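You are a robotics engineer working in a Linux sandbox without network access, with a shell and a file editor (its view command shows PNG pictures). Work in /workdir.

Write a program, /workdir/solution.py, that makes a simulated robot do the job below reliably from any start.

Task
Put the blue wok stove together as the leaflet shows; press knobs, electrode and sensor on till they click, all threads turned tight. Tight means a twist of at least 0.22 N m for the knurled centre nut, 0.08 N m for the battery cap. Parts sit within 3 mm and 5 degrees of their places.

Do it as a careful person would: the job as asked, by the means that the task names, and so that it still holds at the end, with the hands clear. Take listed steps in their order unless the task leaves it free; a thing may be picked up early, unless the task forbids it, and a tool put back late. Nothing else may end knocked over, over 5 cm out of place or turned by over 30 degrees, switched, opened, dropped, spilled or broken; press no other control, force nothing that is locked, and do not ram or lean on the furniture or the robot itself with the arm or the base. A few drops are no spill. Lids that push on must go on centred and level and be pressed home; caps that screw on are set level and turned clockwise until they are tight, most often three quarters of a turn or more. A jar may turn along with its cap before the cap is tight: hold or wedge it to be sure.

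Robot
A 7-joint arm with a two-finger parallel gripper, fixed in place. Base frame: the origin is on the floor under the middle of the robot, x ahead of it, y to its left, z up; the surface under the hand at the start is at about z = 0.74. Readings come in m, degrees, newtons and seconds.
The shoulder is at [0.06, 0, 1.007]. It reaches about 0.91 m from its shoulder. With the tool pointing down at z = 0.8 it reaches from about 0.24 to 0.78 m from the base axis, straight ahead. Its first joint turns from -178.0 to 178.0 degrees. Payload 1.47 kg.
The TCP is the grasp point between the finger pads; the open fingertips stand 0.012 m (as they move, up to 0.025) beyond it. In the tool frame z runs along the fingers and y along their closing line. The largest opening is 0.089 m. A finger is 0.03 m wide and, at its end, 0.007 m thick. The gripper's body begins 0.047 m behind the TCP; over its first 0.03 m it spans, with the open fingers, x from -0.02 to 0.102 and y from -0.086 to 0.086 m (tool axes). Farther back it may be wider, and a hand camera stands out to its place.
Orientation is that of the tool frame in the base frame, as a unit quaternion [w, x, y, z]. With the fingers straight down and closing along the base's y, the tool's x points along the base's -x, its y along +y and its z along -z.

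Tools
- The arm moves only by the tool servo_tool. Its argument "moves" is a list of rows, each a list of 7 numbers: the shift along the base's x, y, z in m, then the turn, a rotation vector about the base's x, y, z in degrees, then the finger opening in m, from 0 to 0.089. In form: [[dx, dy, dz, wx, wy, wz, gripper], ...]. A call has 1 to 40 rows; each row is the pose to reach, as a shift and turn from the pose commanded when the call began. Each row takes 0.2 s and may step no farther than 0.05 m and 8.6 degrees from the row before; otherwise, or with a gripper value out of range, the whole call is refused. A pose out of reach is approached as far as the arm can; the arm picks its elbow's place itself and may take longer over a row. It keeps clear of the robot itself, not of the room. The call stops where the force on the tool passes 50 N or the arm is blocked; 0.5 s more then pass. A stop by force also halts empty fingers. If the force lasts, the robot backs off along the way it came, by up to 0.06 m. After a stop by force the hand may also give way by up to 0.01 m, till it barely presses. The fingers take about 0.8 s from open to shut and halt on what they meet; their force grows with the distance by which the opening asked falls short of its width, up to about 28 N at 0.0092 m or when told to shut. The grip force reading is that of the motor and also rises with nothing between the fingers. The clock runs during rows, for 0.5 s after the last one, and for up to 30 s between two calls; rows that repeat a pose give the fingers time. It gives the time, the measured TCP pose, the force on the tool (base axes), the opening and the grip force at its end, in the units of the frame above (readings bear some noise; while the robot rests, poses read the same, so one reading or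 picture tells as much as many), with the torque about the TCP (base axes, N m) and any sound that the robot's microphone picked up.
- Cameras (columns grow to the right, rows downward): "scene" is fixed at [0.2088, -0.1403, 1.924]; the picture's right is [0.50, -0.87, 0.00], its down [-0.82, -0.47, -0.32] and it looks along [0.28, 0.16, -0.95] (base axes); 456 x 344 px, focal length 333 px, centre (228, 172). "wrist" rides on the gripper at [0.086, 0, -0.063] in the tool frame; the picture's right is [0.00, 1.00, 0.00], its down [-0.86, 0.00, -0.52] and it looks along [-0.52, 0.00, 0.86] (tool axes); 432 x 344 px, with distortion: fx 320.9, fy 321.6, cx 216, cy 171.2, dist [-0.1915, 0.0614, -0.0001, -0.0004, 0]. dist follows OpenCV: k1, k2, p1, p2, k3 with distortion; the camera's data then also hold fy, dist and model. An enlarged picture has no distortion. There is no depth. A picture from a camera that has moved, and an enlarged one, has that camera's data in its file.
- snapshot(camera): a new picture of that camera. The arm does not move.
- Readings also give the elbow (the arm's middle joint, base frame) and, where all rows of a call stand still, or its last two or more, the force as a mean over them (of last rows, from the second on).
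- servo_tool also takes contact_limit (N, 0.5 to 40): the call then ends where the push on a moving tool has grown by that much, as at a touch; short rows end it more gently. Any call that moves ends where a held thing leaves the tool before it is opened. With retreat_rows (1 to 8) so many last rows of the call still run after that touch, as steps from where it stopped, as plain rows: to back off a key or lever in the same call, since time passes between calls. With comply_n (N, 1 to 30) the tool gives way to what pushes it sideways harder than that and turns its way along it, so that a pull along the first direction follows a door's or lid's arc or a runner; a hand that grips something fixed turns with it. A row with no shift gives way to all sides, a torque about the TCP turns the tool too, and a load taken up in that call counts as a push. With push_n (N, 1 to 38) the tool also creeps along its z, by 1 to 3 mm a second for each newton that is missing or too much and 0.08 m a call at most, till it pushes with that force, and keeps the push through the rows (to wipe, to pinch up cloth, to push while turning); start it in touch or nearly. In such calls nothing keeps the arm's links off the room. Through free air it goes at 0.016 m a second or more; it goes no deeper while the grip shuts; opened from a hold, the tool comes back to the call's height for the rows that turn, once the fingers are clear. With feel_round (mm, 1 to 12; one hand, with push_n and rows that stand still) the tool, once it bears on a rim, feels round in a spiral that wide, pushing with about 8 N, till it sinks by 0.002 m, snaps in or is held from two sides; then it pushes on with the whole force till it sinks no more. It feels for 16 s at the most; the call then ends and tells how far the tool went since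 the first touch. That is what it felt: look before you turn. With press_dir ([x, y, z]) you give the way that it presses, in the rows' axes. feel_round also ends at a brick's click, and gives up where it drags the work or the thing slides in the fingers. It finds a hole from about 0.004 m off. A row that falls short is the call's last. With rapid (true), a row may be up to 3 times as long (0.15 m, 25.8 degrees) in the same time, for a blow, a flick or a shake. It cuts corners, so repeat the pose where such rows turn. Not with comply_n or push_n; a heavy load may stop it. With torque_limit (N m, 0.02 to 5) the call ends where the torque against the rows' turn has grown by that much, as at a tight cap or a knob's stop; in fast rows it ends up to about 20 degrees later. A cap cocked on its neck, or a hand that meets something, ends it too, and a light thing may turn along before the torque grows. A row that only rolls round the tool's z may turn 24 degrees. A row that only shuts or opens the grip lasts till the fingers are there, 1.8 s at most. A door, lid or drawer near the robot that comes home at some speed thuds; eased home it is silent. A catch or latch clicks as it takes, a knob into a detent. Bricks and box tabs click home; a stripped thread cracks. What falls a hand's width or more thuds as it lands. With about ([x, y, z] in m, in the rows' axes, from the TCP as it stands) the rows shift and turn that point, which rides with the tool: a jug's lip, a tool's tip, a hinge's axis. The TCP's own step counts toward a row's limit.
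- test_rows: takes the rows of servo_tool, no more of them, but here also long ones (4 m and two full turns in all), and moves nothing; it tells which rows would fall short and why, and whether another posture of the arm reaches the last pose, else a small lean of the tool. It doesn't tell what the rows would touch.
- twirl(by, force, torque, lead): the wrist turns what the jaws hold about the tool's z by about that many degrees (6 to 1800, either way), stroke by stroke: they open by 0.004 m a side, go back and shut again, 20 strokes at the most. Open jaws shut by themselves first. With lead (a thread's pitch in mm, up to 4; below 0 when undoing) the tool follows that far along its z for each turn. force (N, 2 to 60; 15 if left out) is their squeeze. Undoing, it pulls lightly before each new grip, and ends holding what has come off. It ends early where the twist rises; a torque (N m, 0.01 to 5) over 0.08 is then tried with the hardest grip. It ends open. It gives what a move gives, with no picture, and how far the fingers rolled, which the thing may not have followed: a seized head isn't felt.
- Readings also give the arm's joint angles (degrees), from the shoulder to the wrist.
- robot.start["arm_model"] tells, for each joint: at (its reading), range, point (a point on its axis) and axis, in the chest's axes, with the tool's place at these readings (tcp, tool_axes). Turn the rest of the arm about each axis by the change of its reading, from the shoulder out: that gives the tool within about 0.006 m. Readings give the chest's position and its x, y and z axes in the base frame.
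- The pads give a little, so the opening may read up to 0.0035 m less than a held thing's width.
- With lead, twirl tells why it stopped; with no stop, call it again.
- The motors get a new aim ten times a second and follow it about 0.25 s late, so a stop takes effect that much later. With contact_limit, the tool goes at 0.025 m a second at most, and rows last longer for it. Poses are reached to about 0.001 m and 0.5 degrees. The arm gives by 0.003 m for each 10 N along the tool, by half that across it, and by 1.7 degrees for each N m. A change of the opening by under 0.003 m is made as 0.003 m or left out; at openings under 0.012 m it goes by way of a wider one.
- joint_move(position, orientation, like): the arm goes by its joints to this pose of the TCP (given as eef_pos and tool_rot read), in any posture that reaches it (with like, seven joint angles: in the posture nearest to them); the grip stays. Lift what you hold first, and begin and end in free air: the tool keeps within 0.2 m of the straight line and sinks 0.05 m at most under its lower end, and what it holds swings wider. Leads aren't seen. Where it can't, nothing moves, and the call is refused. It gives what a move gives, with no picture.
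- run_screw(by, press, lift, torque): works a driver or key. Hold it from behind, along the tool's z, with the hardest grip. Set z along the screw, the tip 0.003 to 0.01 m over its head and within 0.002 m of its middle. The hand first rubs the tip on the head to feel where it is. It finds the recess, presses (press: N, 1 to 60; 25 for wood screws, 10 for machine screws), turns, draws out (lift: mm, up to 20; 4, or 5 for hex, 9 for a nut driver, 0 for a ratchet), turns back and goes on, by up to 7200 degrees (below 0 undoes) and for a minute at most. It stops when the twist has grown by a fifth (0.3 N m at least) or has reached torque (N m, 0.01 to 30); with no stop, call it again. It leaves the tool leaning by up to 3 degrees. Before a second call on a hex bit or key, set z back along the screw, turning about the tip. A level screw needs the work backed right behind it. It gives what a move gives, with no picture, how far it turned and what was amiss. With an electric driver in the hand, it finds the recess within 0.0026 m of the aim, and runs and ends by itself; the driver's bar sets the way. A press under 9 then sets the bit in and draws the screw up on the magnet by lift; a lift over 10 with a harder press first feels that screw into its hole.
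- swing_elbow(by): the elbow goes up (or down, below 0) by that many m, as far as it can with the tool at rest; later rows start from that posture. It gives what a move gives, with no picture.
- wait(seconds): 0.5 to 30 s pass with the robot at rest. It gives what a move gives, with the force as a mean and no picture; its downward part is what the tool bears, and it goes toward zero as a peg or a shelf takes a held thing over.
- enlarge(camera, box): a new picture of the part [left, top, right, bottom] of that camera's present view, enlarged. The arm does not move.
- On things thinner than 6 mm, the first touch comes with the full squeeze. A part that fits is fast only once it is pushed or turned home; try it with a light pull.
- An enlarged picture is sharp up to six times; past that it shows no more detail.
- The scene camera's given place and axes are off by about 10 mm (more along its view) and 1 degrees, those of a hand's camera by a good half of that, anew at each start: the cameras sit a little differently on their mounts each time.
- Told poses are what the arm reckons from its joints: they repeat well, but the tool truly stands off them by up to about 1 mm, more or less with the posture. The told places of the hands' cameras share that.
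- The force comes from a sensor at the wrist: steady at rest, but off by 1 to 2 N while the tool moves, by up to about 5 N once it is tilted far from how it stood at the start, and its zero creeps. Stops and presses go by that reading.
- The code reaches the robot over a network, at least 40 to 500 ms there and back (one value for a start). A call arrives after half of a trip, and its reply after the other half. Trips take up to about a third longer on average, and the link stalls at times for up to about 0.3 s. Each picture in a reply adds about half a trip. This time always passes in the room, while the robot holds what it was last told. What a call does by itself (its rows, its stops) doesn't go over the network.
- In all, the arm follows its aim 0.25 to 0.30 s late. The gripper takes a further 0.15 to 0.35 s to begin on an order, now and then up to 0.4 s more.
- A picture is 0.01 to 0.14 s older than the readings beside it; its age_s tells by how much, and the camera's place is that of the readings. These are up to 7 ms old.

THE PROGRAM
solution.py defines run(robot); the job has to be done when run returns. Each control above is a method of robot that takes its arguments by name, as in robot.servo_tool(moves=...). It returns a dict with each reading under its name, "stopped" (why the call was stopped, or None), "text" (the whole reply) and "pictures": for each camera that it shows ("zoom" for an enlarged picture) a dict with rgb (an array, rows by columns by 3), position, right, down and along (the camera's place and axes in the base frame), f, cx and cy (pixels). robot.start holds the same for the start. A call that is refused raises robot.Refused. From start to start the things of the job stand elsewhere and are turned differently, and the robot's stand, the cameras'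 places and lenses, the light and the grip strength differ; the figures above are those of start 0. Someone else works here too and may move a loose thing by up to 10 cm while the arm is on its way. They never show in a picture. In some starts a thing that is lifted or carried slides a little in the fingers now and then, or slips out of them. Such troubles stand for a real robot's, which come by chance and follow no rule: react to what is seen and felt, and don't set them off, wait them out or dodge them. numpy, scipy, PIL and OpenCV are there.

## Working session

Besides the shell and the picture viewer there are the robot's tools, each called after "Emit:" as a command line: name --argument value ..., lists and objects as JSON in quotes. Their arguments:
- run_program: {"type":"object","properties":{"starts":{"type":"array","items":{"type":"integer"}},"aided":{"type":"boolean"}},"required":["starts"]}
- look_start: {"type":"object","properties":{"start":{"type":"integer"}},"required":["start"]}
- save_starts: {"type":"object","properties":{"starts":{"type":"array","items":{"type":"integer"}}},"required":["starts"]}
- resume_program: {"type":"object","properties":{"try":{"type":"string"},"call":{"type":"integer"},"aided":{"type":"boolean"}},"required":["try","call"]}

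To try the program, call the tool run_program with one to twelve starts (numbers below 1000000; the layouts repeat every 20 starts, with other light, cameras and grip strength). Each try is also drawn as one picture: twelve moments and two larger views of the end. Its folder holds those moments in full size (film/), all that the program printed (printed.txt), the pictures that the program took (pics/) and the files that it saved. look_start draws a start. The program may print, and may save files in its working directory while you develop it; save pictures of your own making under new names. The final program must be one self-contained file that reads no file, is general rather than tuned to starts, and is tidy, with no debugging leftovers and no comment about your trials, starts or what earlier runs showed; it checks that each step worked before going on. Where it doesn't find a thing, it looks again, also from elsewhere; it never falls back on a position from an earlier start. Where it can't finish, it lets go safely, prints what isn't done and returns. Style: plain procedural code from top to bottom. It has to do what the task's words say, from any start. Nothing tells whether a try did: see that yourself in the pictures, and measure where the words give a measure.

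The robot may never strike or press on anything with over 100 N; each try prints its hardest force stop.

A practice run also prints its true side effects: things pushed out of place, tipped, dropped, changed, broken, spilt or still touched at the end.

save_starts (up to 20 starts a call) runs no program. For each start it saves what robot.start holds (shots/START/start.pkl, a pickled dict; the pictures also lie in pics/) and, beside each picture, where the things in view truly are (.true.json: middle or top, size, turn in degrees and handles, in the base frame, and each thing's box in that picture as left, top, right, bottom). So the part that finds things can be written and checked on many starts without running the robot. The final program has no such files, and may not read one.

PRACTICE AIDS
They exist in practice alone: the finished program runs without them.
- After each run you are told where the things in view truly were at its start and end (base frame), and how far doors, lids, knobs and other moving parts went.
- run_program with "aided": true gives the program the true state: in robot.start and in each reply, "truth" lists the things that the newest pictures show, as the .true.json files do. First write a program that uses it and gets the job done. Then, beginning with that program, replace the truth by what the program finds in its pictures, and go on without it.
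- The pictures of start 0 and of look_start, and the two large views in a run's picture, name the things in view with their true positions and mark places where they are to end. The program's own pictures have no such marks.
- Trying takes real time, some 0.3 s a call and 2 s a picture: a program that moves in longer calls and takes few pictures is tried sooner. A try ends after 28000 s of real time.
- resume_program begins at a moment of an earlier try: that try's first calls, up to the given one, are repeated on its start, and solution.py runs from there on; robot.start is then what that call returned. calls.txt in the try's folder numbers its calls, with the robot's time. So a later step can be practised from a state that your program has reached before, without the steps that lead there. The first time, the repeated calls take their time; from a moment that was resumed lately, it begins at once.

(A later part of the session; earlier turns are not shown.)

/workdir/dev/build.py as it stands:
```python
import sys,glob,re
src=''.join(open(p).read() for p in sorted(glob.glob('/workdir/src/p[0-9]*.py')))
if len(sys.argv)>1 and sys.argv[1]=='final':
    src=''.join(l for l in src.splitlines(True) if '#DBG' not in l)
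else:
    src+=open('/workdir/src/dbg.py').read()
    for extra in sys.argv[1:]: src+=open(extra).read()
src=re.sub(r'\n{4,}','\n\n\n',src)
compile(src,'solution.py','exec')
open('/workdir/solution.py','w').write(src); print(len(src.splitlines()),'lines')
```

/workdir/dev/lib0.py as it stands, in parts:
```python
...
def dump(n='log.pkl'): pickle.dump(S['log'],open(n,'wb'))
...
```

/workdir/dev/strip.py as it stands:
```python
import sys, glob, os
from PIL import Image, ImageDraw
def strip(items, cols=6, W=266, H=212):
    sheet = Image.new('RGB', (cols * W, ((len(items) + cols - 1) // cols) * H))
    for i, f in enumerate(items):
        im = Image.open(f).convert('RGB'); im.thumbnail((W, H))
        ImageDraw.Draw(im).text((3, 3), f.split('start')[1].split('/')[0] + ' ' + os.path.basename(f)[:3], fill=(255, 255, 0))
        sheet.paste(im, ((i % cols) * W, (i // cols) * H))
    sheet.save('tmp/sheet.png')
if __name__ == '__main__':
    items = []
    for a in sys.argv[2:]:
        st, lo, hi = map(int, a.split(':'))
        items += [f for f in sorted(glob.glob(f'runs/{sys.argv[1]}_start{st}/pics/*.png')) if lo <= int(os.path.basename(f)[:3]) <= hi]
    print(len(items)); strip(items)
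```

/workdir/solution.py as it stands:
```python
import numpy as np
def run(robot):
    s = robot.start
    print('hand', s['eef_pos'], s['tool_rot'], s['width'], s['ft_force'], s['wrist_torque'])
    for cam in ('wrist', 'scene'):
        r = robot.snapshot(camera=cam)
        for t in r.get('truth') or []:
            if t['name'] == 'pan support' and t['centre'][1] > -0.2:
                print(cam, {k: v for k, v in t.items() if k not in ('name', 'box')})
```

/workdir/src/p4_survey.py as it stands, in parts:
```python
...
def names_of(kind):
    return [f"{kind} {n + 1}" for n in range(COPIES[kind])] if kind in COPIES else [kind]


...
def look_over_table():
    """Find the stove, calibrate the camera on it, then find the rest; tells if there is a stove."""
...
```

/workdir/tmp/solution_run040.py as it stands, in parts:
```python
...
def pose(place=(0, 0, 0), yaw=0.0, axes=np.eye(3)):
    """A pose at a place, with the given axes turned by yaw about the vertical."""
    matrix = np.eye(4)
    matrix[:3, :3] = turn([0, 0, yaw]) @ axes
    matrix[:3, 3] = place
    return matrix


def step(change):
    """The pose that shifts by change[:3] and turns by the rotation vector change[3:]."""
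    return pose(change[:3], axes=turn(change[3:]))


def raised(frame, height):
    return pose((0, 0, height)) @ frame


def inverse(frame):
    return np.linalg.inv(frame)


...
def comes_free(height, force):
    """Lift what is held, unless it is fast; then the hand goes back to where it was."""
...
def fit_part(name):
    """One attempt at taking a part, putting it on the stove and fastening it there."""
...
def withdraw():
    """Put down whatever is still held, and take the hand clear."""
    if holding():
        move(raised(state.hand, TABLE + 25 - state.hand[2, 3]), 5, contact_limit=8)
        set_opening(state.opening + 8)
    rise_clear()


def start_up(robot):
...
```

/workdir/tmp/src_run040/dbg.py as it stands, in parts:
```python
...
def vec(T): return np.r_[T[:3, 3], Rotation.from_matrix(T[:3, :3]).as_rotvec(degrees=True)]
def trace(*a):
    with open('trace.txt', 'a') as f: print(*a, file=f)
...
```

```bash
cd /workdir && python3 - <<'E'
import glob,re
import numpy as np
rows=[];sup=[]
for f in sorted(glob.glob('runs/0[1-4]*_start*/trace.txt')):
    if int(f[5:8])<18: continue
    part=None;first=False
    L=open(f).read().split('\n')
    for i,l in enumerate(L):
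        if l.startswith('== '): part=' '.join(l.split()[1:-1]); n=0
        m=re.match(r'  slide \[(.*?)\]',l)
        if m:
            v=np.array(m.group(1).split(),float)
            if np.abs(v[:3]).max()>2 or np.abs(v[3:]).max()>2.5: rows.append((f[5:-10],part,v.round(1).tolist()))
        if part and part.startswith('support'):
            m=re.match(r'  lowered \[(.*?)\] \[.*?\] (\S+)',l)
            if m: sup.append((f[5:-10],part,m.group(1),float(m.group(2))))
print(len(rows))
for r in rows[-45:]: print(r)
print(len(sup), 'support lowerings;', sum(abs(s[3])>2 for s in sup), 'off')
for s in sup:
    if abs(s[3])>2: print(s)
E
```

```text
101
('033_start10', 'support 1', [-0.8, 0.1, -1.2, 0.2, 2.5, 0.0])
('034_start0', 'support 3', [2.0, 0.4, -0.1, 0.4, -0.0, -0.4])
('034_start1', 'support 1', [-0.4, -0.0, -2.1, 0.2, 3.0, -0.1])
('034_start10', 'shield', [-0.2, 0.2, 3.0, -0.2, 1.1, 0.1])
('034_start19', 'support 3', [2.3, 0.2, -0.4, 0.5, 1.0, -0.4])
('034_start19', 'support 3', [-2.6, -0.3, 1.7, -0.8, -3.8, 0.4])
('034_start19', 'support 4', [-0.9, -0.1, 1.7, -0.2, -3.2, 0.1])
('035_start11', 'sensor', [-1.8, -0.0, 0.4, -0.0, -3.4, 0.0])
('035_start16', 'battery', [-0.3, -0.2, 1.6, 0.1, -4.6, -0.3])
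('035_start16', 'sensor', [-2.1, -0.1, 0.8, 0.2, -3.1, -0.0])
('035_start3', 'sensor', [-1.9, -0.2, 0.6, 0.3, -2.9, -0.0])
('035_start3', 'electrode', [-2.1, -0.0, 2.0, 0.0, -1.6, -0.2])
('035_start4', 'sensor', [-3.5, -0.1, 1.8, -0.2, -2.2, -0.0])
('035_start8', 'sensor', [-6.2, 0.0, 11.7, -0.0, -9.1, 0.0])
('038_start152', 'burner', [0.2, 0.1, 4.6, 0.2, 0.3, 0.0])
('038_start152', 'nut', [0.3, -0.1, 0.0, -0.2, -3.0, -0.0])
('038_start152', 'nut', [3.9, -1.0, -4.0, 0.0, 1.5, -0.0])
('038_start152', 'nut', [2.6, -0.9, -2.4, -0.1, -1.3, -0.0])
('038_start152', 'nut', [2.2, -0.8, -2.2, -0.4, -0.8, -0.0])
('038_start152', 'nut', [3.0, -0.9, -3.0, 0.1, 0.9, -0.0])
('038_start152', 'nut', [1.6, -1.3, -2.0, -0.5, -0.9, -0.0])
('038_start152', 'nut', [2.4, -0.8, -2.3, 0.0, -1.7, -0.0])
('038_start152', 'nut', [2.1, -0.8, -2.2, -0.1, -0.6, -0.0])
('038_start152', 'nut', [2.7, -0.8, -2.8, 0.3, 0.6, -0.0])
('038_start152', 'nut', [2.1, -0.8, -2.3, 0.1, 0.3, -0.0])
('038_start152', 'burner cap', [-3.7, 0.3, 5.6, -0.3, 2.0, -0.0])
('038_start152', 'burner cap', [-4.1, 0.4, 6.2, -0.5, 1.8, -0.0])
('038_start19', 'nut', [-11.4, -0.6, 4.5, -0.0, -11.8, 0.1])
('038_start19', 'nut', [-1.6, 0.3, 2.4, -0.2, -1.8, -0.1])
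('038_start19', 'nut', [-7.5, 0.2, 1.8, 0.5, -11.6, 0.0])
('038_start19', 'nut', [3.6, -0.4, -1.7, 0.0, -2.2, 0.1])
('038_start19', 'nut', [-7.9, 0.3, 2.9, 0.0, -13.0, -0.0])
('038_start19', 'nut', [2.4, -0.6, -1.2, 0.1, -2.4, 0.1])
('038_start3', 'large ring', [0.7, -0.1, 4.0, -0.4, -0.6, 0.1])
('038_start8', 'knob 1', [1.4, 0.1, -2.6, 0.6, -0.4, -0.5])
('038_start8', 'knob 1', [0.3, 0.0, -0.2, -0.0, -4.1, 0.0])
('038_start8', 'knob 1', [0.6, 0.0, -0.5, -0.3, -4.5, -0.1])
('038_start8', 'knob 1', [0.3, -0.0, -0.3, -0.1, -2.5, -0.0])
('039_start152', 'collar', [-1.4, -0.0, 2.9, 0.0, 0.9, -0.1])
('039_start152', 'collar', [-1.2, -0.0, 2.3, -0.2, 4.5, 0.2])
('039_start3', 'knob 1', [2.0, 0.0, 0.2, -0.0, -6.2, 0.0])
('039_start6', 'collar', [-0.7, -0.0, 4.0, 0.1, -3.4, -0.1])
('039_start6', 'knob 1', [-6.7, 0.2, 5.9, -0.0, 2.1, 0.0])
('039_start6', 'knob 2', [-3.8, 0.1, 3.6, -0.0, 0.2, 0.1])
('039_start6', 'knob 2', [3.2, -0.4, -2.9, 0.2, 0.6, -0.2])
383 support lowerings; 131 off
('018_start10', 'support 4', '0 0 0', 6.2)
('018_start11', 'support 1', '0 0 0', 4.4)
('018_start11', 'support 3', '0 0 0', 27.8)
('018_start11', 'support 3', '3 0 0', 27.7)
('018_start11', 'support 3', '-3  0  0', 2.5)
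('018_start14', 'support 4', '0 0 0', 27.0)
('018_start14', 'support 4', '3 0 0', 27.3)
('018_start18', 'support 2', '0 0 0', 23.1)
('018_start18', 'support 2', '3 0 0', 23.3)
('018_start18', 'support 2', '-3  0  0', 23.4)
('018_start18', 'support 2', '6 0 0', 23.7)
('018_start18', 'support 2', '-6  0  0', 28.6)
('018_start18', 'support 2', '9 0 0', 30.9)
('018_start18', 'support 2', '-9  0  0', 29.0)
('018_start18', 'support 2', '12  0  0', 49.1)
('018_start18', 'support 2', '-12   0   0', 32.2)
('018_start18', 'support 2', '0 2 0', 23.1)
('018_start18', 'support 2', '3 2 0', 23.3)
('018_start18', 'support 2', '-3  2  0', 23.1)
('018_start18', 'support 2', '6 2 0', 25.9)
('018_start18', 'support 2', '-6  2  0', 26.0)
('018_start18', 'support 2', '9 2 0', 29.7)
('018_start18', 'support 2', '-9  2  0', 48.0)
('018_start18', 'support 2', '12  2  0', 32.6)
('018_start18', 'support 2', '-12   2   0', 47.6)
('018_start18', 'support 2', ' 0 -2  0', 21.6)
('018_start18', 'support 2', ' 3 -2  0', 21.8)
('018_start18', 'support 2', '-3 -2  0', 21.8)
('018_start18', 'support 2', ' 6 -2  0', 47.2)
('018_start18', 'support 2', '-6 -2  0', 21.7)
('018_start18', 'support 2', ' 9 -2  0', 47.5)
('018_start18', 'support 2', '-9 -2  0', 25.1)
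('018_start18', 'support 2', '12 -2  0', 34.0)
('018_start18', 'support 2', '-12  -2   0', 49.2)
('018_start18', 'support 2', '0 0 0', 45.4)
('018_start18', 'support 2', '3 0 0', 45.2)
('018_start18', 'support 2', '-3  0  0', 23.2)
('018_start18', 'support 2', '6 0 0', 45.2)
('018_start18', 'support 2', '-6  0  0', 23.4)
('018_start18', 'support 2', '9 0 0', 45.3)
('018_start18', 'support 2', '-9  0  0', 23.4)
('018_start18', 'support 2', '12  0  0', 45.3)
('018_start18', 'support 2', '-12   0   0', 23.4)
('018_start18', 'support 2', '0 2 0', 45.4)
('018_start18', 'support 2', '3 2 0', 45.2)
('018_start18', 'support 2', '-3  2  0', 45.3)
('018_start18', 'support 2', '6 2 0', 45.3)
('018_start18', 'support 2', '-6  2  0', 45.6)
('018_start18', 'support 2', '9 2 0', 45.3)
('018_start18', 'support 2', '-9  2  0', 45.3)
('018_start18', 'support 2', '12  2  0', 23.2)
('018_start18', 'support 2', '-12   2   0', 45.2)
('018_start18', 'support 2', ' 0 -2  0', 45.2)
('018_start18', 'support 2', ' 3 -2  0', 45.2)
('018_start18', 'support 2', '-3 -2  0', 45.5)
('018_start18', 'support 2', ' 6 -2  0', 45.4)
('018_start18', 'support 2', '-6 -2  0', 45.4)
('018_start18', 'support 2', ' 9 -2  0', 45.2)
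('018_start18', 'support 2', '-9 -2  0', 45.3)
('018_start18', 'support 2', '12 -2  0', 23.4)
('018_start18', 'support 2', '-12  -2   0', 40.5)
('018_start18', 'support 3', '0 0 0', 28.8)
('018_start18', 'support 3', '3 0 0', 28.9)
('018_start18', 'support 3', '-3  0  0', 28.6)
('018_start18', 'support 3', '6 0 0', 29.3)
('018_start18', 'support 3', '-6  0  0', 7.4)
('018_start2', 'support 3', '0 0 0', 2.2)
('018_start7', 'support 1', '0 0 0', 3.8)
('018_start7', 'support 2', '0 0 0', 3.7)
('021_start20', 'support 1', '-1  0  0', 14.8)
('021_start20', 'support 3', '-1  0  0', 37.0)
('021_start20', 'support 3', '-4  0  0', 37.3)
('021_start20', 'support 3', '2 0 0', 11.9)
('021_start20', 'support 4', '-1  0  0', 38.8)
('021_start20', 'support 4', '-4  0  0', 39.3)
('021_start20', 'support 4', '2 0 0', 13.1)
('021_start25', 'support 4', '-1  0  0', 2.2)
('021_start26', 'support 1', '-1  0  0', 4.1)
('021_start28', 'support 4', '-1  0  0', 23.9)
('028_start61', 'support 2', '-1.  0.  0.', 35.0)
('028_start61', 'support 2', '-4.  0.  0.', 35.0)
('028_start61', 'support 2', '2. 0. 0.', 9.4)
('028_start64', 'support 2', '-1.  0.  0.', 23.4)
('028_start64', 'support 4', '-1.  0.  0.', 2.1)
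('028_start65', 'support 1', '-1.  0.  0.', 30.8)
('028_start65', 'support 1', '-4.  0.  0.', 30.8)
('028_start65', 'support 1', '2. 0. 0.', 5.0)
('028_start67', 'support 1', '-1.  0.  0.', 16.1)
('028_start67', 'support 2', '-1.  0.  0.', 2.2)
('028_start68', 'support 2', '-1.  0.  0.', 32.1)
('028_start68', 'support 2', '-4.  0.  0.', 32.2)
('028_start68', 'support 2', '2. 0. 0.', 6.8)
('028_start71', 'support 3', '-1.  0.  0.', 29.9)
('028_start71', 'support 3', '-4.  0.  0.', 30.3)
('028_start71', 'support 3', '2. 0. 0.', 5.0)
('029_start74', 'support 4', '-1.  0.  0.', 4.0)
('029_start80', 'support 1', '-1.  0.  0.', 32.9)
('029_start80', 'support 1', '-4.  0.  0.', 33.0)
('029_start80', 'support 1', '2. 0. 0.', 7.8)
('029_start80', 'support 3', '-1.  0.  0.', 7.0)
('029_start82', 'support 1', '-1.  0.  0.', 3.8)
('031_start117', 'support 3', '-1.  0.  0.', 3.3)
('031_start118', 'support 3', '-1.  0.  0.', 34.0)
('031_start118', 'support 3', '-4.  0.  0.', 34.0)
('031_start118', 'support 3', '2. 0. 0.', 8.5)
('031_start119', 'support 2', '-1.  0.  0.', 32.3)
('031_start119', 'support 2', '-4.  0.  0.', 32.1)
('031_start119', 'support 2', '2. 0. 0.', 6.8)
('031_start121', 'support 4', '-1.  0.  0.', 3.6)
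('033_start0', 'support 2', '-1.  0.  0.', 4.2)
('033_start1', 'support 2', '-1.  0.  0.', 4.4)
('033_start1', 'support 3', '0. 0. 0.', -3.8)
('033_start13', 'support 1', '0. 0. 0.', -4.6)
('033_start13', 'support 2', '-1.  0.  0.', 2.5)
('033_start19', 'support 2', '-1.  0.  0.', 3.4)
('034_start0', 'support 2', '-1.  0.  0.', 4.7)
('034_start1', 'support 1', '0. 0. 0.', -4.5)
('034_start1', 'support 2', '-1.  0.  0.', 3.7)
('034_start10', 'support 1', '0. 0. 0.', -3.9)
('034_start10', 'support 2', '-1.  0.  0.', 29.1)
('034_start10', 'support 2', '-4.  0.  0.', 29.5)
('034_start10', 'support 2', '2. 0. 0.', 13.9)
('034_start13', 'support 2', '-1.  0.  0.', 5.7)
('034_start19', 'support 2', '-1.  0.  0.', 3.3)
('034_start19', 'support 3', '0. 0. 0.', 19.7)
('034_start19', 'support 3', '0. 0. 0.', 19.4)
('034_start19', 'support 4', '0. 0. 0.', 20.6)
('034_start2', 'support 2', '-1.  0.  0.', 3.3)
('034_start5', 'support 2', '-1.  0.  0.', 4.8)
('034_start7', 'support 2', '-1.  0.  0.', 4.0)
('041_start172', 'support 1', '-1.  0.  0.', 4.4)
```

```bash
cd /workdir && grep -n -i -B1 -A14 "def support\|SLOTS =\|RACK_PLACES =" src/p1_shapes.py | head -120; cat src/p3_motion.py | sed -n 1,200p
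```

```text
145-TUBE = (-155, -86)
146:SLOTS = [pose(114 * towards(angle), angle) for angle in (45, -45, 135, -135)]
147-
148-
149-def stove_shape():
150-    """The stove's origin is on the table under its stud; x points to its back."""
151-    solids = [
152-        slab((-187, 120), (-120, 120), (0, 40), BLUE, crisp=False, rounding=22),
153-        turned([(0, 39, BLACK), (92.7, 39, BLACK), (92.7, 45.5, BLACK), (0, 45.5, BLACK)]),
154-        turned([(0, 44, MIRROR), (8, 44, MIRROR), (8, 90, MIRROR), (6, 93, MIRROR),
155-                (6, 101, MIRROR), (5, 103.4, BRASS), (0, 103.4, BRASS)]),
156-        turned([(8.75, 39, BLACK), (10.85, 39, BLACK), (10.85, 72, BLACK), (8.75, 72, BLACK)],
157-               *TUBE)]
158-    for (x, y), paint in zip(SOCKETS.values(), (BRIGHT, ORANGE)):
159-        solids.append(turned([(4.1, 44, paint), (9, 44, paint), (9, 63.5, paint),
160-                              (4.1, 63.5, MIRROR)], x, y))
--
181-
182:RACK_PLACES = [pose((0, y, 12)) for y in (-54, -18, 18, 54)]
183-HOLDER_PLACES = [pose((x, 0, 8)) for x in (-50, 0, 50)]
184-
185-SHAPES = {
186-    "stove": stove_shape(),
187-    "pan": shape(turned([(8.75, 0, BRIGHT), (65.8, 0, MIRROR), (65.8, 17.6, BRIGHT),
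188-                         (62.3, 18, MIRROR), (62.3, 3.2, BRIGHT), (8.75, 3.2, MIRROR)])),
189-    "collar": shape(turned([(10.25, 0, BRIGHT), (15, 0, MIRROR), (15, 17.1, BRIGHT),
190-                            (14.2, 18, BRIGHT), (10.25, 18, MIRROR)])),
191-    "burner": shape(turned([(8.5, 0, GREY), (60.75, 0, GREY), (60.75, 11, GREY), (45.5, 11, GREY),
192-                            (45.5, 15, GREY), (17.75, 15, GREY), (17.75, 27.7, GREY),
193-                            (8.5, 28, MIRROR)])),
194-    "nut": shape(turned([(0, 0, BRASS), (16.8, 0, MIRROR), (16.8, 13, BRASS), (16.25, 14, BRASS),
195-                         (11, 14, MIRROR), (11, 19.5, BRASS), (9.5, 21, BRASS), (0, 21, BRASS)])),
196-    "small ring": ring_shape(19, 28, 20, 0.8),

# ---------------------------------------------------------------------------------------------
# Moving the arm and taking pictures
# ---------------------------------------------------------------------------------------------

SHOULDER = np.array([60.0, 0.0, 1007.0])
DOWN = np.diag([-1.0, 1.0, -1.0])
WIDE_OPEN = 88.0

# What the program knows: the robot's last readings, its camera, and where the things are.
state = SimpleNamespace()


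def note(reply):
    """Keep the readings of a reply."""
    w, x, y, z = reply["tool_rot"]
    state.told_place = np.array(reply["eef_pos"]) * 1000
    state.hand = pose(state.told_place - state.offset,
                      axes=Rotation.from_quat([x, y, z, w]).as_matrix())
    state.opening = reply["width"] * 1000
    state.clicked |= "snap" in reply["text"] or "click" in reply["text"]
    state.slipped |= "left the tool" in reply["text"]
    state.force = np.array(reply["ft_force"])  #DBG
    state.reply = reply  #DBG
    log_call(reply)  #DBG
    if len(reply['text'].split('\n')) and any(k in reply['text'] for k in ('sound', 'heard', 'click', 'thud', 'crack')): trace('   HEARD', [l for l in reply['text'].split('\n') if any(k in l for k in ('sound', 'heard', 'click', 'thud', 'crack'))])  #DBG
    if reply.get('stopped') and 'as was asked' not in reply['stopped'] and 'torque asked' not in reply['stopped']: trace('   stopped:', reply['stopped'], state.force)  #DBG
    return reply


def bearing(place):
    """The direction in which the shoulder sees a place."""
    return heading(place[:2] - SHOULDER[:2])


def hand_yaw(hand):
    return heading(hand[:3, 1]) - 90


def hand_axes(yaw, lean):
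    """The fingers point down, then lean backwards about their closing line, and turn by yaw."""
    return turn([0, 0, yaw]) @ turn([0, lean, 0]) @ DOWN


def wrist_roll(hand):
    """The hand's yaw from the arm's plane; the last joint cannot take it through zero."""
    return (hand_yaw(hand) - bearing(apply(hand, [0, 0, -247]))) % 360


def spare_reach(hand):
    """How much farther the arm could stretch with the hand held like this."""
    along = hand[:3, 2]
    flange = apply(hand, [0, 0, -247]) - SHOULDER
    out = towards(heading(flange))
    out = out - along * (out @ along)
    return 648.8 - float(length(flange - 76 * out / length(out)))


def reachable(hand):
    nearest = length(apply(hand, [[0, 0, 0], [0, 0, -247], [100, 0, -90]])[:, :2]).min()
    return spare_reach(hand) > 6 and 10 < wrist_roll(hand) < 350 and nearest > 215


def within_reach(hand):
    """A pose drawn in towards the robot as far as the arm's length demands."""
    return pose(-towards(bearing(hand[:3, 3])) * 1.2 * max(0, 4 - spare_reach(hand))) @ hand


def follow(path, **options):
    """Lead the tool through some poses, a row or more to each, until something stops it."""
    while True:
        path = [hand for a, b in zip([state.hand] + path, path) for hand in line(a, b, 49, 8.4)]
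        rows = []
        while len(rows) < min(len(path), 40):
            aim = path[len(rows)]
            change = turn_between(state.hand, aim)
            if length(change) > 165:
                break
            rows.append([*((aim - state.hand)[:3, 3] / 1000), *change, state.asked / 1000])
        reply = note(state.robot.servo_tool(moves=np.array(rows).tolist(), **options))
        reached, path = path[len(rows) - 1], path[len(rows):]
        if reply["stopped"] or not path or not arrived(reached, 4):
            return reply


def arrived(target, within):
    return (length((state.hand - target)[:3, 3]) < within
            and length(turn_between(state.hand, target)) < within / 3)


def line(start, end, stride, swivel=7.0):
    """Poses at most a stride and a swivel apart on the straight way from one pose to another."""
    shift, change = (end - start)[:3, 3], turn_between(start, end)
    count = int(max(1, np.ceil(length(shift) / stride), np.ceil(length(change) / swivel)))
    return [pose(start[:3, 3] + shift * t, axes=turn(change * t) @ start[:3, :3])
            for t in np.arange(1, count + 1) / count]


def move(target, stride=30.0, **options):
    return follow(line(state.hand, target, stride), **options)


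def move_exactly(target):
    """Go straight to a pose, and make up for what the arm then still lacks."""
    for _ in range(3):
        reply = follow(line(state.hand, target, 20) + [target])
        if reply["stopped"] or arrived(target, 0.45):
            break
    return arrived(target, 2)


def set_opening(opening):
    state.asked = float(np.clip(opening, 0, WIDE_OPEN))
    return follow([state.hand])


def holding():
    return state.asked == 0 and state.opening > 2 and not state.slipped


def grip_unchanged():
    """Whether the fingers stand as when they shut; a part that tips in them pries them apart."""
    return holding() and abs(state.opening - state.shut_on) < 2.5


def swing(target):
    """Go by the joints to a pose high in the air, with the elbow over the arm's plane."""
    x, y, z, w = Rotation.from_matrix(target[:3, :3]).as_quat()
    like = [bearing(apply(target, [0, 0, -247])), 10, 0, 90, 0, 70, 180 - wrist_roll(target)]
    try:
        note(state.robot.joint_move(position=((target[:3, 3] + state.offset) / 1000).tolist(),
                                    orientation=[float(w), float(x), float(y), float(z)],
                                    like=[float(angle) for angle in like]))
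    except state.robot.Refused:
        return False
    return arrived(target, 6)


def arc(start, end):
    """Poses on a way round the robot that keeps within reach and within the wrist's range."""
    polar = []
    for hand in (start, end):
        place, yaw = hand[:3, 3], hand_yaw(hand)
        roll = wrist_roll(hand) + wrap(yaw - bearing(place) - wrist_roll(hand))
        lean = turn_between(pose(axes=DOWN), pose(yaw=-yaw) @ hand)
        radius = length(place[:2] - SHOULDER[:2])
        polar.append(np.array([bearing(place), radius, place[2], roll, *lean]))
    fine = []
    for t in np.linspace(0, 1, 240):
        angle, radius, height, roll, *lean = polar[0] + (polar[1] - polar[0]) * t
        place = SHOULDER * [1, 1, 0] + radius * towards(angle) + [0, 0, height]
        fine.append(within_reach(pose(place, angle + roll, turn(lean) @ DOWN)))
    effort = np.cumsum([0] + [max(length((b - a)[:3, 3]) / 42, length(turn_between(a, b)) / 7.2)
                              for a, b in zip(fine, fine[1:])])
    if effort[-1] <= 2:
        return line(fine[0], fine[-1], 40)
    marks = np.r_[0.4, np.arange(1.1, effort[-1] - 1, 0.95), effort[-1] - 0.9, effort[-1] - 0.3]
    return [fine[np.searchsorted(effort, mark)] for mark in marks] + line(fine[-2], fine[-1], 40)


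def clearance(hand, opening, cloud):
    """The least distance, up to 25, between the hand and the table or a cloud of points."""
    boxes = np.vstack([finger_boxes(opening), BODY_BOXES])
    local = (cloud - hand[:3, 3]) @ hand[:3, :3]
    x, y, z = local.T
    by_fingers, by_body = (np.abs(x) < 41) & (z < 50), (np.abs(x) < 135) & (z < -22)
    local = local[(np.abs(y) < 115) & (by_fingers | by_body)]
    outside = np.maximum(boxes[:, 0] - local[:, None], local[:, None] - boxes[:, 1])
    gaps = np.sqrt(np.einsum("ijk,ijk->ij", *[np.maximum(outside, 0)] * 2))
    lowest = (boxes * hand[2, :3]).min(1).sum(1).min() + hand[2, 3]
    return float(min(gaps.min(initial=25), 8 * (lowest - TABLE)))


def cloud_without(name=None):
    """Points on all the known things but one."""
    return np.vstack([np.zeros((0, 3))] + [apply(thing.frame, thing.form.hull)
                                           for key, thing in state.things.items() if key != name])


def travel(target, carried=None):
    """Go up, across and down to a pose, high enough for the hand and what it carries."""
    cloud = cloud_without(carried)
    load = np.zeros((1, 3))
    if carried:
        load = apply(state.in_hand, state.things[carried].form.hull)
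        load = load[some(len(load), 150)]
    for height in max(state.hand[2, 3], target[2, 3]) + np.arange(0, 300, 15):
        start, end = (raised(hand, height - hand[2, 3]) for hand in (state.hand, target))
        way = arc(start, end)
        if all(passes(hand, load, cloud) for hand in way[1:-1]):
            break
    trace('   travel at', round(height - TABLE), len(way))  #DBG
    up = line(state.hand, start, 20 if carried else 35) if height > state.hand[2, 3] + 1 else []
    down = line(end, target, 30) if height > target[2, 3] + 1 else []
    up, way, down = ([within_reach(hand) for hand in leg] for leg in (up, way, down))
    for leg in (up, way, down + [target]) if carried else [up + way + down + [target]]:
        if leg and (follow(leg)["stopped"] or (carried and not grip_unchanged())):
            trace('   INTERRUPTED', vec(inverse(target) @ state.hand), state.opening)  #DBG
            return False
    if not arrived(target, 2): trace('   NOT ARRIVED', vec(inverse(target) @ state.hand), state.reply['joint angles'])  #DBG
```

```bash
cd /workdir && python3 - <<'E'
import sys; sys.path.insert(0,'dev')
from strip import strip
P='runs/040_start172/pics/%03d_zoom.png'
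strip([P%n for n in (413,438,505,629,605,495)],3,530,424)
from PIL import Image; print(Image.open(P%505).size)
E
sed -n 160,181p src/p1_shapes.py; grep -n -A8 '"support"' src/p1_shapes.py | head -40; sed -n 200,267p src/p3_motion.py
```

```text
(432, 343)
                              (4.1, 63.5, MIRROR)], x, y))
    for x, y in VALVES:
        solids.append(turned([(0, 39, MIRROR), (9, 39, MIRROR), (9, 46, BRASS), (3, 46, MIRROR),
                              (3, 58, MIRROR), (2, 60, BRASS), (0, 60, BRASS)], x, y))
    for slot in SLOTS:
        block = slab((-14.7, 14.7), (-7.7, 7.7), (39, 66), BLUE, slot)
        mouth = slab((-12.1, 12.1), (-5.05, 5.05), (65, 66), BLUE, slot).edges
        block.edges = np.vstack([block.edges, mouth[mouth[:, 2] > 65.9]])
        block.skin[block.skin[:, 5] > 0.5, 6] = MIRROR
        solids.append(block)
    return shape(*solids)


def leaflet_shape():
    """A folded card; its origin is the middle of its front foot and x points to its back."""
    outline = [(-212, 0), (212, 0), (212, 315), (-212, 315)]
    front = extruded(outline, 1, BRIGHT, step([0, 0, 0, 0, 30, 0]) @ pose(yaw=90))
    front.skin[front.skin[:, 2] > 70, 6] = MIRROR
    back = extruded(outline, 1, MIRROR, step([315, 0, 0, 0, -30, 0]) @ pose(yaw=90), crisp=False)
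    return shape(front, back)


204:    "support": shape(extruded([(-10, 0), (10, 0), (10, 77.5), (27, 95.5), (27, 101), (24, 102.7),
205-                               (10, 100), (-10, 98), (-57.5, 88.5), (-60.5, 86), (-60.5, 82.7),
206-                               (-57.5, 80.7), (-10, 78.5)], 6, BLACK)),
207-    "battery": shape(turned([(0, 0, BRIGHT), (7, 0, GREEN), (7, 34, MIRROR), (7, 49, BRIGHT),
208-                             (0, 50, BRIGHT)])),
209-    "battery cap": shape(turned([(0, 0, BLACK), (14.8, 0, BLACK), (14.8, 31, BLACK),
210-                                 (11, 34, BLACK), (0, 34, BLACK)])),
211-    "knob": shape(turned([(0, 0, RED), (16.7, 0, RED), (16.7, 18.5, RED), (16, 19.7, RED),
212-                          (8, 21.5, RED), (0, 22, RED)])),
--
229:SHAPES[FALLEN] = SHAPES["lying support"] = SHAPES["support"]
    if not arrived(target, 2): trace('   NOT ARRIVED', vec(inverse(target) @ state.hand), state.reply['joint angles'])  #DBG
    return arrived(target, 4)


def rise_clear():
    """Take the hand up, well over everything on the table."""
    height = TABLE + 330 - state.hand[2, 3]
    if height > 0:
        follow([within_reach(hand) for hand in line(state.hand, raised(state.hand, height), 30)])


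def passes(hand, load, cloud):
    """Whether the hand and its load keep well over everything near them."""
    points = apply(hand, load)
    low, high = points.min(0) - 45, points.max(0) + 45
    under = ((cloud[:, :2] > low[:2]) & (cloud[:, :2] < high[:2])).all(1)
    return (cloud[under, 2].max(initial=TABLE) < points[:, 2].min() - 30
            and clearance(hand, max(state.opening, state.asked), cloud) > 20)


def take_picture(box):
    """An enlarged picture from the wrist; its camera's place also tells the hand's pose finely."""
    picture = state.robot.enlarge(camera="wrist", box=[float(edge) for edge in box])
    state.truth = picture.get('truth')  #DBG
    picture = picture["pictures"]["zoom"]
    state.hand = told_camera(picture) @ inverse(CAMERA_MOUNT)
    state.offset = state.told_place - state.hand[:3, 3]
    picture["opening"] = state.opening
    record(picture)  #DBG
    return picture


def ready(picture):
    return new_shot(picture, state.calibration, state.wood)


def quarter_pictures():
    width, height = state.picture_size
    return [take_picture([x * width, y * height, (x + 0.53) * width, (y + 0.53) * height])
            for x in (0.001, 0.469) for y in (0.001, 0.469)]


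def look(points=None, margin=0.0):
    """A picture of the whole view, or enlarged to hold some points with a margin round them."""
    half = state.picture_size / 2 - 1
    centre = state.picture_size / 2
    if points is not None:
        seen = apply(inverse(state.hand @ CAMERA_MOUNT @ state.calibration), points)
        depth = np.maximum(seen[:, 2:], 30)
        rays = seen[:, :2] / depth
        pixels = centre + state.focal * rays / (1 + 0.17 * (rays ** 2).sum(1, keepdims=True))
        pad = margin * state.focal / depth.min() + 4
        low, high = np.maximum(pixels.min(0) - pad, 0), np.minimum(pixels.max(0) + pad, 2 * centre)
        half = half * np.clip(((high - low) / 2 / half).max(), 0.17, 1)
        centre = np.clip((low + high) / 2, half + 0.5, 2 * centre - half - 0.5)
    return ready(take_picture([*(centre - half), *(centre + half)]))


def look_at(name, margin=10.0):
    thing = state.things[name]
    return look(apply(thing.frame, thing.form.hull), margin)


def viewpoint(place, distance, yaw, lean):
    """The hand's pose from which its camera looks at a place from a distance."""
    camera = pose(axes=hand_axes(yaw, lean)) @ CAMERA_MOUNT
    return pose(place - camera[:3, 2] * distance - camera[:3, 3], axes=hand_axes(yaw, lean))
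```

View /workdir/tmp/sheet.png

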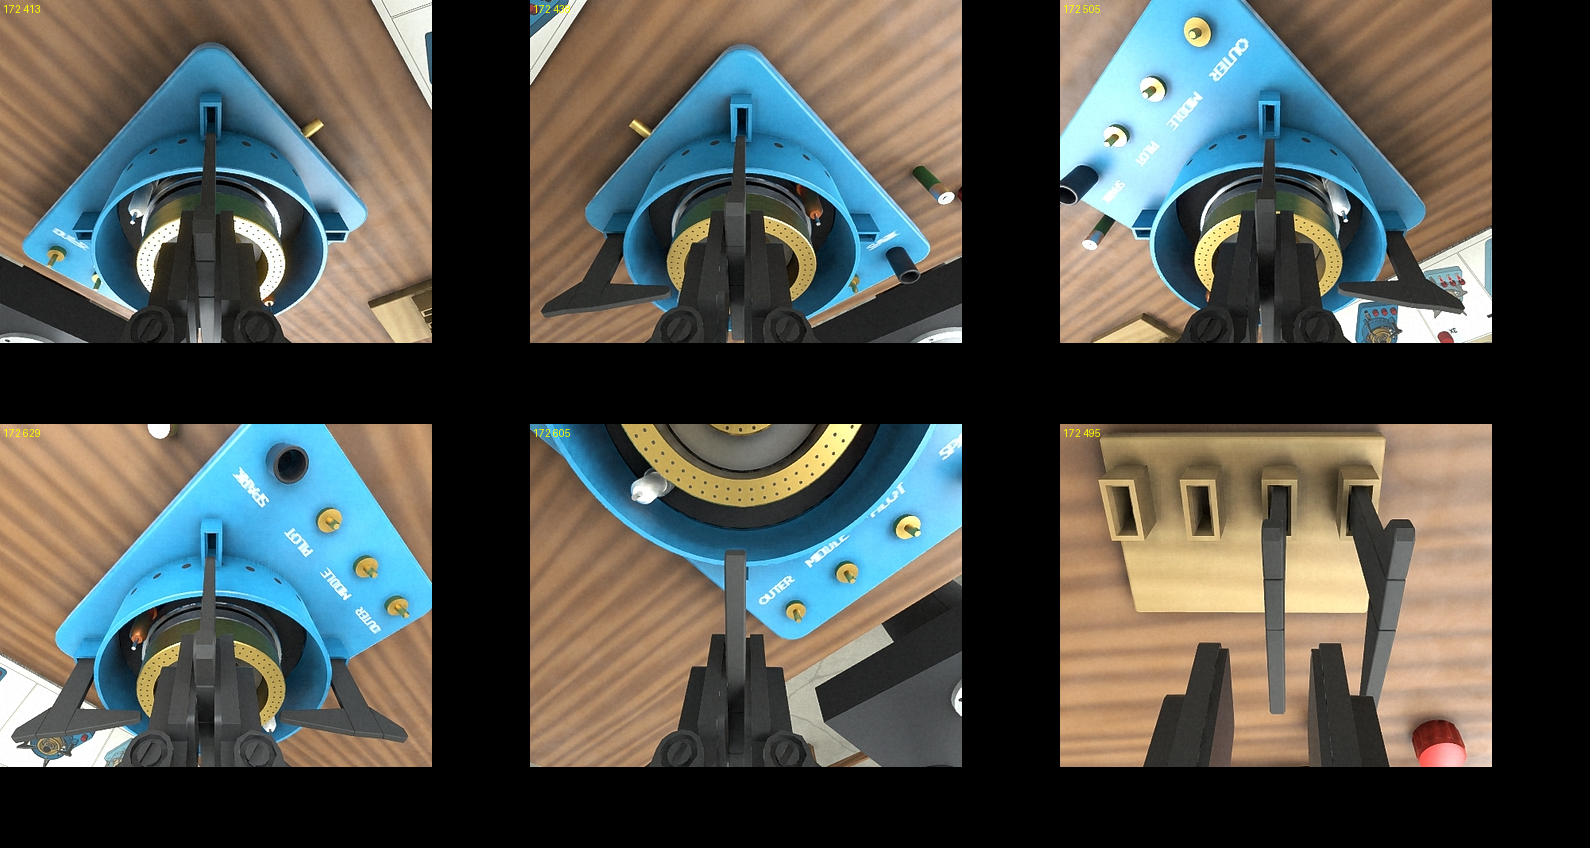

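```bash
cd /workdir && cat > tmp/exp10.py <<'E'

CASES = [(4, 4), (10, 6), (2, 8), (15, 3), (5, -4), (10, -7), (20, 5), (6, 10)]
def run(robot):
    import traceback
    global grasp
    plain = grasp
    try:
        start_up(robot); look_over_table()
        seed = int(abs(state.things['stove'].frame[0, 3]) * 7 + abs(state.things['stove'].frame[1, 3]) * 0) 
        first = 4 * (int(state.things['stove'].frame[1, 3] < -100))
        todo = {}
        def skewed(name, hand):
            global take_hold
            if name not in todo: return plain(name, hand)
            s, a = todo.pop(name)
            frame = state.things[name].frame
            nominal = inverse(frame) @ hand
            pivot = frame @ pose((SUPPORT_POISE, 0, 86))
            skew = raised(pivot @ step([0, 0, 0, 0, -a, 0]) @ inverse(pivot) @ hand, s)
            ok = plain(name, skew)
            if ok:
                comes_free(35, 15)
                true = state.in_hand
                state.in_hand = inverse(nominal)
                trace('  SKEWED', s, a, 'foot', vec(nominal @ true)[:3])
            return ok
        grasp = skewed
        for i, name in enumerate(['shield', *names_of('support')]):
            trace('==', name, state.reply['clock'])
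            if i: todo[name] = CASES[(first + i - 1) % len(CASES)]
            if not any(fit_part(name) for _ in range(6)): trace('FAILED', name); state.things.pop(name, None); continue
            state.fitted.append(name)
        withdraw()
    except Stop as e: trace('STOP', e)
    except Exception: trace(traceback.format_exc())
    trace('END', state.reply['clock'], 'cpu', round(time.process_time()))
    pickle.dump(_LOG, open('log.pkl', 'wb'))
E
python3 dev/build.py tmp/exp10.py
```

```text
2169 lines
```

Emit:
run_program --starts '[0,2,3,4]' --aided true

```text
start 0: the program ran to its end; ended at 523 s after 271 calls; force stops 0; side effects: none; picture: runs/043_start0/film.png
truly, at the start (base frame, m): wok stove body middle [0.534, 0.03, 0.792], turned -90.0 degrees; drip pan middle [0.425, 0.277, 0.749], turned -9.0 degrees; air collar middle [0.546, 0.216, 0.749], turned -117.0 degrees; burner body middle [0.652, -0.185, 0.754], turned -91.0 degrees; large flame ring middle [0.417, 0.441, 0.753], turned 102.0 degrees; small flame ring middle [0.668, 0.218, 0.75], turned -83.0 degrees; burner cap middle [0.45, -0.138, 0.748], turned 16.0 degrees; wind shield middle [0.689, 0.395, 0.77], turned 23.0 degrees; igniter battery middle [0.553, -0.138, 0.765], turned -33.0 degrees; pan support middle [0.644, -0.34, 0.803], turned -15.0 degrees; pan support middle [0.635, -0.375, 0.803], turned -15.0 degrees; pan support middle [0.625, -0.409, 0.803], turned -15.0 degrees; pan support middle [0.616, -0.444, 0.803], turned -15.0 degrees; knurled centre nut middle [0.543, -0.247, 0.75], turned -177.0 degrees; battery cap middle [0.523, -0.339, 0.757], turned 107.0 degrees; valve knob middle [0.346, -0.223, 0.751], turned 158.0 degrees
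truly, at the end (base frame, m): wok stove body middle [0.534, 0.03, 0.792], turned -90.0 degrees; drip pan middle [0.425, 0.277, 0.749], turned -9.0 degrees; air collar middle [0.546, 0.216, 0.749], turned -117.0 degrees; burner body middle [0.652, -0.185, 0.754], turned -91.0 degrees; large flame ring middle [0.417, 0.441, 0.753], turned 102.0 degrees; small flame ring middle [0.668, 0.218, 0.75], turned -83.0 degrees; burner cap middle [0.45, -0.138, 0.748], turned 16.0 degrees; wind shield middle [0.561, 0.031, 0.81], turned -26.0 degrees; igniter battery middle [0.553, -0.138, 0.765], turned -33.0 degrees; pan support middle [0.628, 0.099, 0.831], turned 45.0 degrees; pan support middle [0.629, -0.039, 0.831], turned -45.0 degrees; pan support middle [0.491, 0.099, 0.831], turned 135.0 degrees; pan support middle [0.491, -0.039, 0.831], turned -135.0 degrees; knurled centre nut middle [0.543, -0.247, 0.75], turned -177.0 degrees; battery cap middle [0.523, -0.339, 0.757], turned 107.0 degrees; valve knob middle [0.346, -0.223, 0.751], turned 158.0 degrees

start 2: the program ran to its end; ended at 604 s after 384 calls; force stops 0; side effects: none; picture: runs/043_start2/film.png
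truly, at the start (base frame, m): wok stove body middle [0.45, -0.35, 0.792], turned -139.0 degrees; drip pan middle [0.512, -0.09, 0.749], turned -141.0 degrees; air collar middle [0.649, -0.3, 0.749], turned 51.0 degrees; burner body middle [0.347, -0.573, 0.754], turned -136.0 degrees; large flame ring middle [0.688, 0.072, 0.753], turned 36.0 degrees; small flame ring middle [0.593, -0.227, 0.75], turned -141.0 degrees; burner cap middle [0.128, -0.535, 0.748], turned 72.0 degrees; wind shield middle [0.757, -0.146, 0.77], turned 54.0 degrees; pan support middle [0.319, -0.68, 0.803], turned -45.0 degrees; pan support middle [0.294, -0.705, 0.803], turned -45.0 degrees; pan support middle [0.268, -0.731, 0.803], turned -45.0 degrees; pan support middle [0.242, -0.756, 0.803], turned -45.0 degrees; knurled centre nut middle [0.034, -0.578, 0.75], turned 23.0 degrees; battery cap middle [0.154, -0.665, 0.757], turned -58.0 degrees; valve knob middle [0.066, -0.438, 0.751], turned -68.0 degrees; valve knob middle [0.361, -0.103, 0.751], turned 167.0 degrees
truly, at the end (base frame, m): wok stove body middle [0.45, -0.35, 0.792], turned -139.0 degrees; drip pan middle [0.512, -0.09, 0.749], turned -141.0 degrees; air collar middle [0.649, -0.3, 0.749], turned 51.0 degrees; burner body middle [0.347, -0.573, 0.754], turned -136.0 degrees; large flame ring middle [0.688, 0.072, 0.753], turned 36.0 degrees; small flame ring middle [0.593, -0.227, 0.75], turned -141.0 degrees; burner cap middle [0.128, -0.535, 0.748], turned 72.0 degrees; wind shield middle [0.467, -0.372, 0.81], turned 4.0 degrees; igniter battery middle [0.085, -0.634, 0.747], turned -107.0 degrees; pan support middle [0.565, -0.377, 0.831], turned -4.0 degrees; pan support middle [0.461, -0.466,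 0.831], turned -94.0 degrees; pan support middle [0.475, -0.274, 0.831], turned 86.0 degrees; pan support middle [0.206, -0.719, 0.767], turned -45.0 degrees; knurled centre nut middle [0.034, -0.578, 0.75], turned 23.0 degrees; battery cap middle [0.156, -0.613, 0.757], turned 24.0 degrees; valve knob middle [0.066, -0.438, 0.751], turned -68.0 degrees

start 3: the program ran to its end; ended at 723 s after 375 calls; force stops 0; side effects: none; picture: runs/043_start3/film.png
truly, at the start (base frame, m): wok stove body middle [0.524, 0.022, 0.792], turned -91.0 degrees; drip pan middle [0.426, 0.228, 0.749], turned -90.0 degrees; air collar middle [0.536, 0.182, 0.749], turned -29.0 degrees; burner body middle [0.602, -0.19, 0.754], turned -79.0 degrees; large flame ring middle [0.399, 0.415, 0.753], turned 73.0 degrees; small flame ring middle [0.745, 0.196, 0.75], turned -65.0 degrees; burner cap middle [0.793, -0.224, 0.748], turned 2.0 degrees; wind shield middle [0.635, 0.384, 0.77], turned 161.0 degrees; igniter battery middle [0.743, -0.274, 0.765], turned -174.0 degrees; pan support middle [0.618, -0.294, 0.803], turned -2.0 degrees; pan support middle [0.617, -0.33, 0.803], turned -2.0 degrees; pan support middle [0.616, -0.366, 0.803], turned -2.0 degrees; pan support middle [0.614, -0.402, 0.803], turned -2.0 degrees; knurled centre nut middle [0.367, -0.155, 0.75], turned 8.0 degrees; battery cap middle [0.554, -0.524, 0.757], turned 15.0 degrees; valve knob middle [0.376, -0.215, 0.751], turned -8.0 degrees
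truly, at the end (base frame, m): wok stove body middle [0.524, 0.022, 0.792], turned -91.0 degrees; drip pan middle [0.426, 0.228, 0.749], turned -90.0 degrees; air collar middle [0.536, 0.182, 0.749], turned -29.0 degrees; burner body middle [0.602, -0.19, 0.754], turned -79.0 degrees; large flame ring middle [0.399, 0.415, 0.753], turned 73.0 degrees; small flame ring middle [0.745, 0.196, 0.75], turned -65.0 degrees; burner cap middle [0.793, -0.224, 0.748], turned 2.0 degrees; wind shield middle [0.552, 0.023, 0.81], turned 110.0 degrees; igniter battery middle [0.743, -0.274, 0.765], turned -174.0 degrees; pan support middle [0.621, 0.089, 0.831], turned 44.0 degrees; pan support middle [0.618, -0.049, 0.831], turned -46.0 degrees; pan support middle [0.482, 0.092, 0.831], turned 134.0 degrees; pan support middle [0.481, -0.045, 0.831], turned -136.0 degrees; knurled centre nut middle [0.367, -0.155, 0.75], turned 8.0 degrees; battery cap middle [0.554, -0.524, 0.757], turned 15.0 degrees; valve knob middle [0.376, -0.215, 0.751], turned -8.0 degrees

start 4: the program ran to its end; ended at 624 s after 438 calls; force stops 0; side effects: ws sensor on the floor; picture: runs/043_start4/film.png
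truly, at the start (base frame, m): wok stove body middle [0.401, -0.296, 0.792], turned -133.0 degrees; drip pan middle [0.466, -0.056, 0.749], turned 129.0 degrees; air collar middle [0.563, -0.211, 0.749], turned 122.0 degrees; burner body middle [0.266, -0.464, 0.754], turned 138.0 degrees; large flame ring middle [0.655, 0.13, 0.753], turned -60.0 degrees; small flame ring middle [0.643, -0.094, 0.75], turned 38.0 degrees; burner cap middle [0.36, -0.541, 0.748], turned 32.0 degrees; wind shield middle [0.835, -0.169, 0.77], turned -48.0 degrees; igniter battery middle [0.331, -0.689, 0.765], turned 9.0 degrees; pan support middle [0.219, -0.564, 0.803], turned -47.0 degrees; pan support middle [0.193, -0.589, 0.803], turned -47.0 degrees; pan support middle [0.166, -0.613, 0.803], turned -47.0 degrees; pan support middle [0.14, -0.638, 0.803], turned -47.0 degrees; knurled centre nut middle [0.084, -0.552, 0.75], turned 108.0 degrees; battery cap middle [0.227, -0.36, 0.757], turned 9.0 degrees; valve knob middle [0.327, -0.075, 0.751], turned 39.0 degrees
truly, at the end (base frame, m): wok stove body middle [0.401, -0.296, 0.792], turned -133.0 degrees; drip pan middle [0.466, -0.056, 0.749], turned 129.0 degrees; air collar middle [0.563, -0.211, 0.749], turned 122.0 degrees; burner body middle [0.266, -0.464, 0.754], turned 138.0 degrees; large flame ring middle [0.655, 0.13, 0.753], turned -60.0 degrees; small flame ring middle [0.643, -0.094, 0.75], turned 38.0 degrees; burner cap middle [0.36, -0.541, 0.748], turned 32.0 degrees; wind shield middle [0.421, -0.315, 0.81], turned -19.0 degrees; igniter battery middle [0.331, -0.689, 0.765], turned 9.0 degrees; pan support middle [0.518, -0.31, 0.831], turned 2.0 degrees; pan support middle [0.424, -0.411,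 0.831], turned -88.0 degrees; pan support middle [0.416, -0.217, 0.831], turned 92.0 degrees; pan support middle [0.237, -0.664, 0.747], turned 117.0 degrees; knurled centre nut middle [0.084, -0.552, 0.75], turned 108.0 degrees; spark electrode middle [0.133, -0.306, 0.776], turned -123.0 degrees; battery cap middle [0.227, -0.36, 0.757], turned 9.0 degrees
```

```bash
cd /workdir && cat > dev/sup.sh <<'E'
#!/bin/bash
for d in runs/$1_start*; do echo "#### $d"; awk '/^== support/{f=1} f' $d/trace.txt | grep -E "^==|SKEWED|lowered|ended|STRAIGHT|LOST|FAILED|STOP|END|stopped|STAND|EASE|hemmed|Error|righted" | sed -E 's/  +/ /g; s/lowered \[ ?([^]]*)\] \[[^]]*\] (\S+).*/L(\1)\2/; s/ended \[[^]]*\] (\S+) (\S+) TRUE.*tilt (\S+).*/ended \1 \2 t\3/; s/STRAIGHTENED.*/STR/; s/\. / /g; s/ 0\.?\)/)/; s/(LOST support).*/\1/; s/stopped:.*(left the tool|blocked|force).*/!\1/; s/(== support . ).*/\n\1/' | tr '\n' ' ' | sed 's/== /\n/g; s/  */ /g' | cut -c1-${W:-420}; echo; done
E
chmod +x dev/sup.sh; dev/sup.sh 043
```

```text
#### runs/043_start0
 
support 1 SKEWED 4 4 foot [-6.81 0 -4.12] L(-1 0)29.7 L(-4 0)29.8 L(2 0)4.2 ended 0.5 0.75 t0 
support 2 SKEWED 10 6 foot [-9.95 0 -9.89] L(-1 0)34.9 L(-4 0)34.7 L(2 0)9.3 ended 2.6 0.77 t3 STR ended 0.5 0.75 t0 
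support 3 SKEWED 2 8 foot [-12.1 -0 -2.33] L(-1 0)61.7 L(-4 0)60.6 L(2 0)58.3 L(-7 0)60.0 L(5 0)24.6 L(-10 0)60.3 L(8 0)9.2 ended 3.4 0.83 t4 STR ended 0.4 0.79 t0 
support 4 SKEWED 15 3 foot [ -5.39 -0 -15.37] L(-1 0)41.0 L(-4 0)41.2 L(2 0)15.5 ended 0.5 0.73 t0 END 523.0 cpu 44 

#### runs/043_start2
 
support 1 SKEWED 5 -4 foot [ 6.46 -0 -4.16] L(-1 0)30.0 L(-4 0)5.2 ended 3.3 0.75 t3 STR ended 0.9 0.74 t0 
support 2 LOST support L(-1 0)-0.2 ended 0.2 0.74 t0 
support 3 SKEWED 20 5 foot [ -9.42 0 -20.06] L(-1 0)45.9 L(-4 0)45.9 L(2 0)20.2 ended 2.9 0.78 t3 STR ended 0.4 0.77 t0 
support 4 SKEWED 6 10 foot [-16.11 0 -6.29] L(-1 0)29.3 L(-4 0)29.9 L(2 0)28.7 L(-7 0)30.0 L(5 0)28.1 L(-10 0)7.9 LOST support STOP support 4 END 590.2 cpu 193 

#### runs/043_start3
 
support 1 SKEWED 4 4 foot [-5.14 -0 -4.56] L(-1 0)33.7 L(-4 0)33.8 L(2 0)8.0 ended 3.4 0.74 t3 STR ended 2.9 0.74 t3 STR ended 0.6 0.74 t0 
support 2 SKEWED 10 6 foot [-10.01 0 -10.6 ] L(-1 0)30.7 L(-4 0)31.6 L(2 0)30.4 L(-7 0)31.5 L(5 0)30.0 L(-10 0)32.0 L(8 0)10.8 L(-1 0)8.6 ended 0.1 0.73 t0 
support 3 SKEWED 2 8 foot [-11.02 -0 -2.55] L(-1 0)61.2 L(-4 0)61.4 L(2 0)27.0 L(-7 0)27.4 L(5 0)27.4 L(-10 0)27.3 L(8 0)27.0 L(-13 0)26.9 L(11 0)26.8 L(-16 0)38.4 L(14 0)26.7 L(-1 2)25.2 L(-4 2)24.9 L(2 2)25.7 L(-7 2)9.6 ended 0.2 0.75 t0 
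support 4 SKEWED 15 3 foot [ -5.46 0 -15.66] L(-1 0)41.3 L(-4 0)41.5 L(2 0)15.8 ended 3.6 0.75 t4 STR ended 0.8 0.78 t0 END 722.4 cpu 53 

#### runs/043_start4
 
support 1 SKEWED 5 -4 foot [ 6.3 0 -3.69] L(-1 0)29.6 L(-4 0)4.6 ended 3.3 0.72 t3 STR ended 0.8 0.7 t0 
support 2 SKEWED 10 -7 foot [12.66 -0 -7.98] L(-1 0)33.5 L(-4 0)33.0 L(2 0)33.8 L(-7 0)32.7 L(5 0)34.2 L(-10 0)17.1 ended 0.4 0.74 t0 
support 3 SKEWED 20 5 foot [ -9.04 0 -19.95] L(-1 0)45.5 L(-4 0)45.5 L(2 0)19.6 ended 0.3 0.8 t0 
support 4 SKEWED 6 10 foot [-16.19 0 -6.6 ] L(-1 0)54.0 L(-4 0)54.5 L(2 0)53.1 L(-7 0)55.0 L(5 0)52.6 L(-10 0)55.4 L(8 0)19.2 ended 0.3 0.09 t0 ended 0.7 0.09 t0 LOST support STAND UP (0, array([ 231.71, -574.9 ]), 45, 4.7) 161 L(0 0)19.3 L(0 0)19.6 L(0 1.3 0 )19.1 L(0 -1.3 0 )19.6 L(-1.3 0 0 )19.9 L(1.3 0 0 )19.7 L(0 2.6 0 )19.2 L(0 -2.6 0 )19.5 L(-2.6 0 0 )19.9 L(2.6 0 0 )19.1 L(0 3.9 0 )18.8 L(0 -3.9 0 )19.6 L(-3.
```

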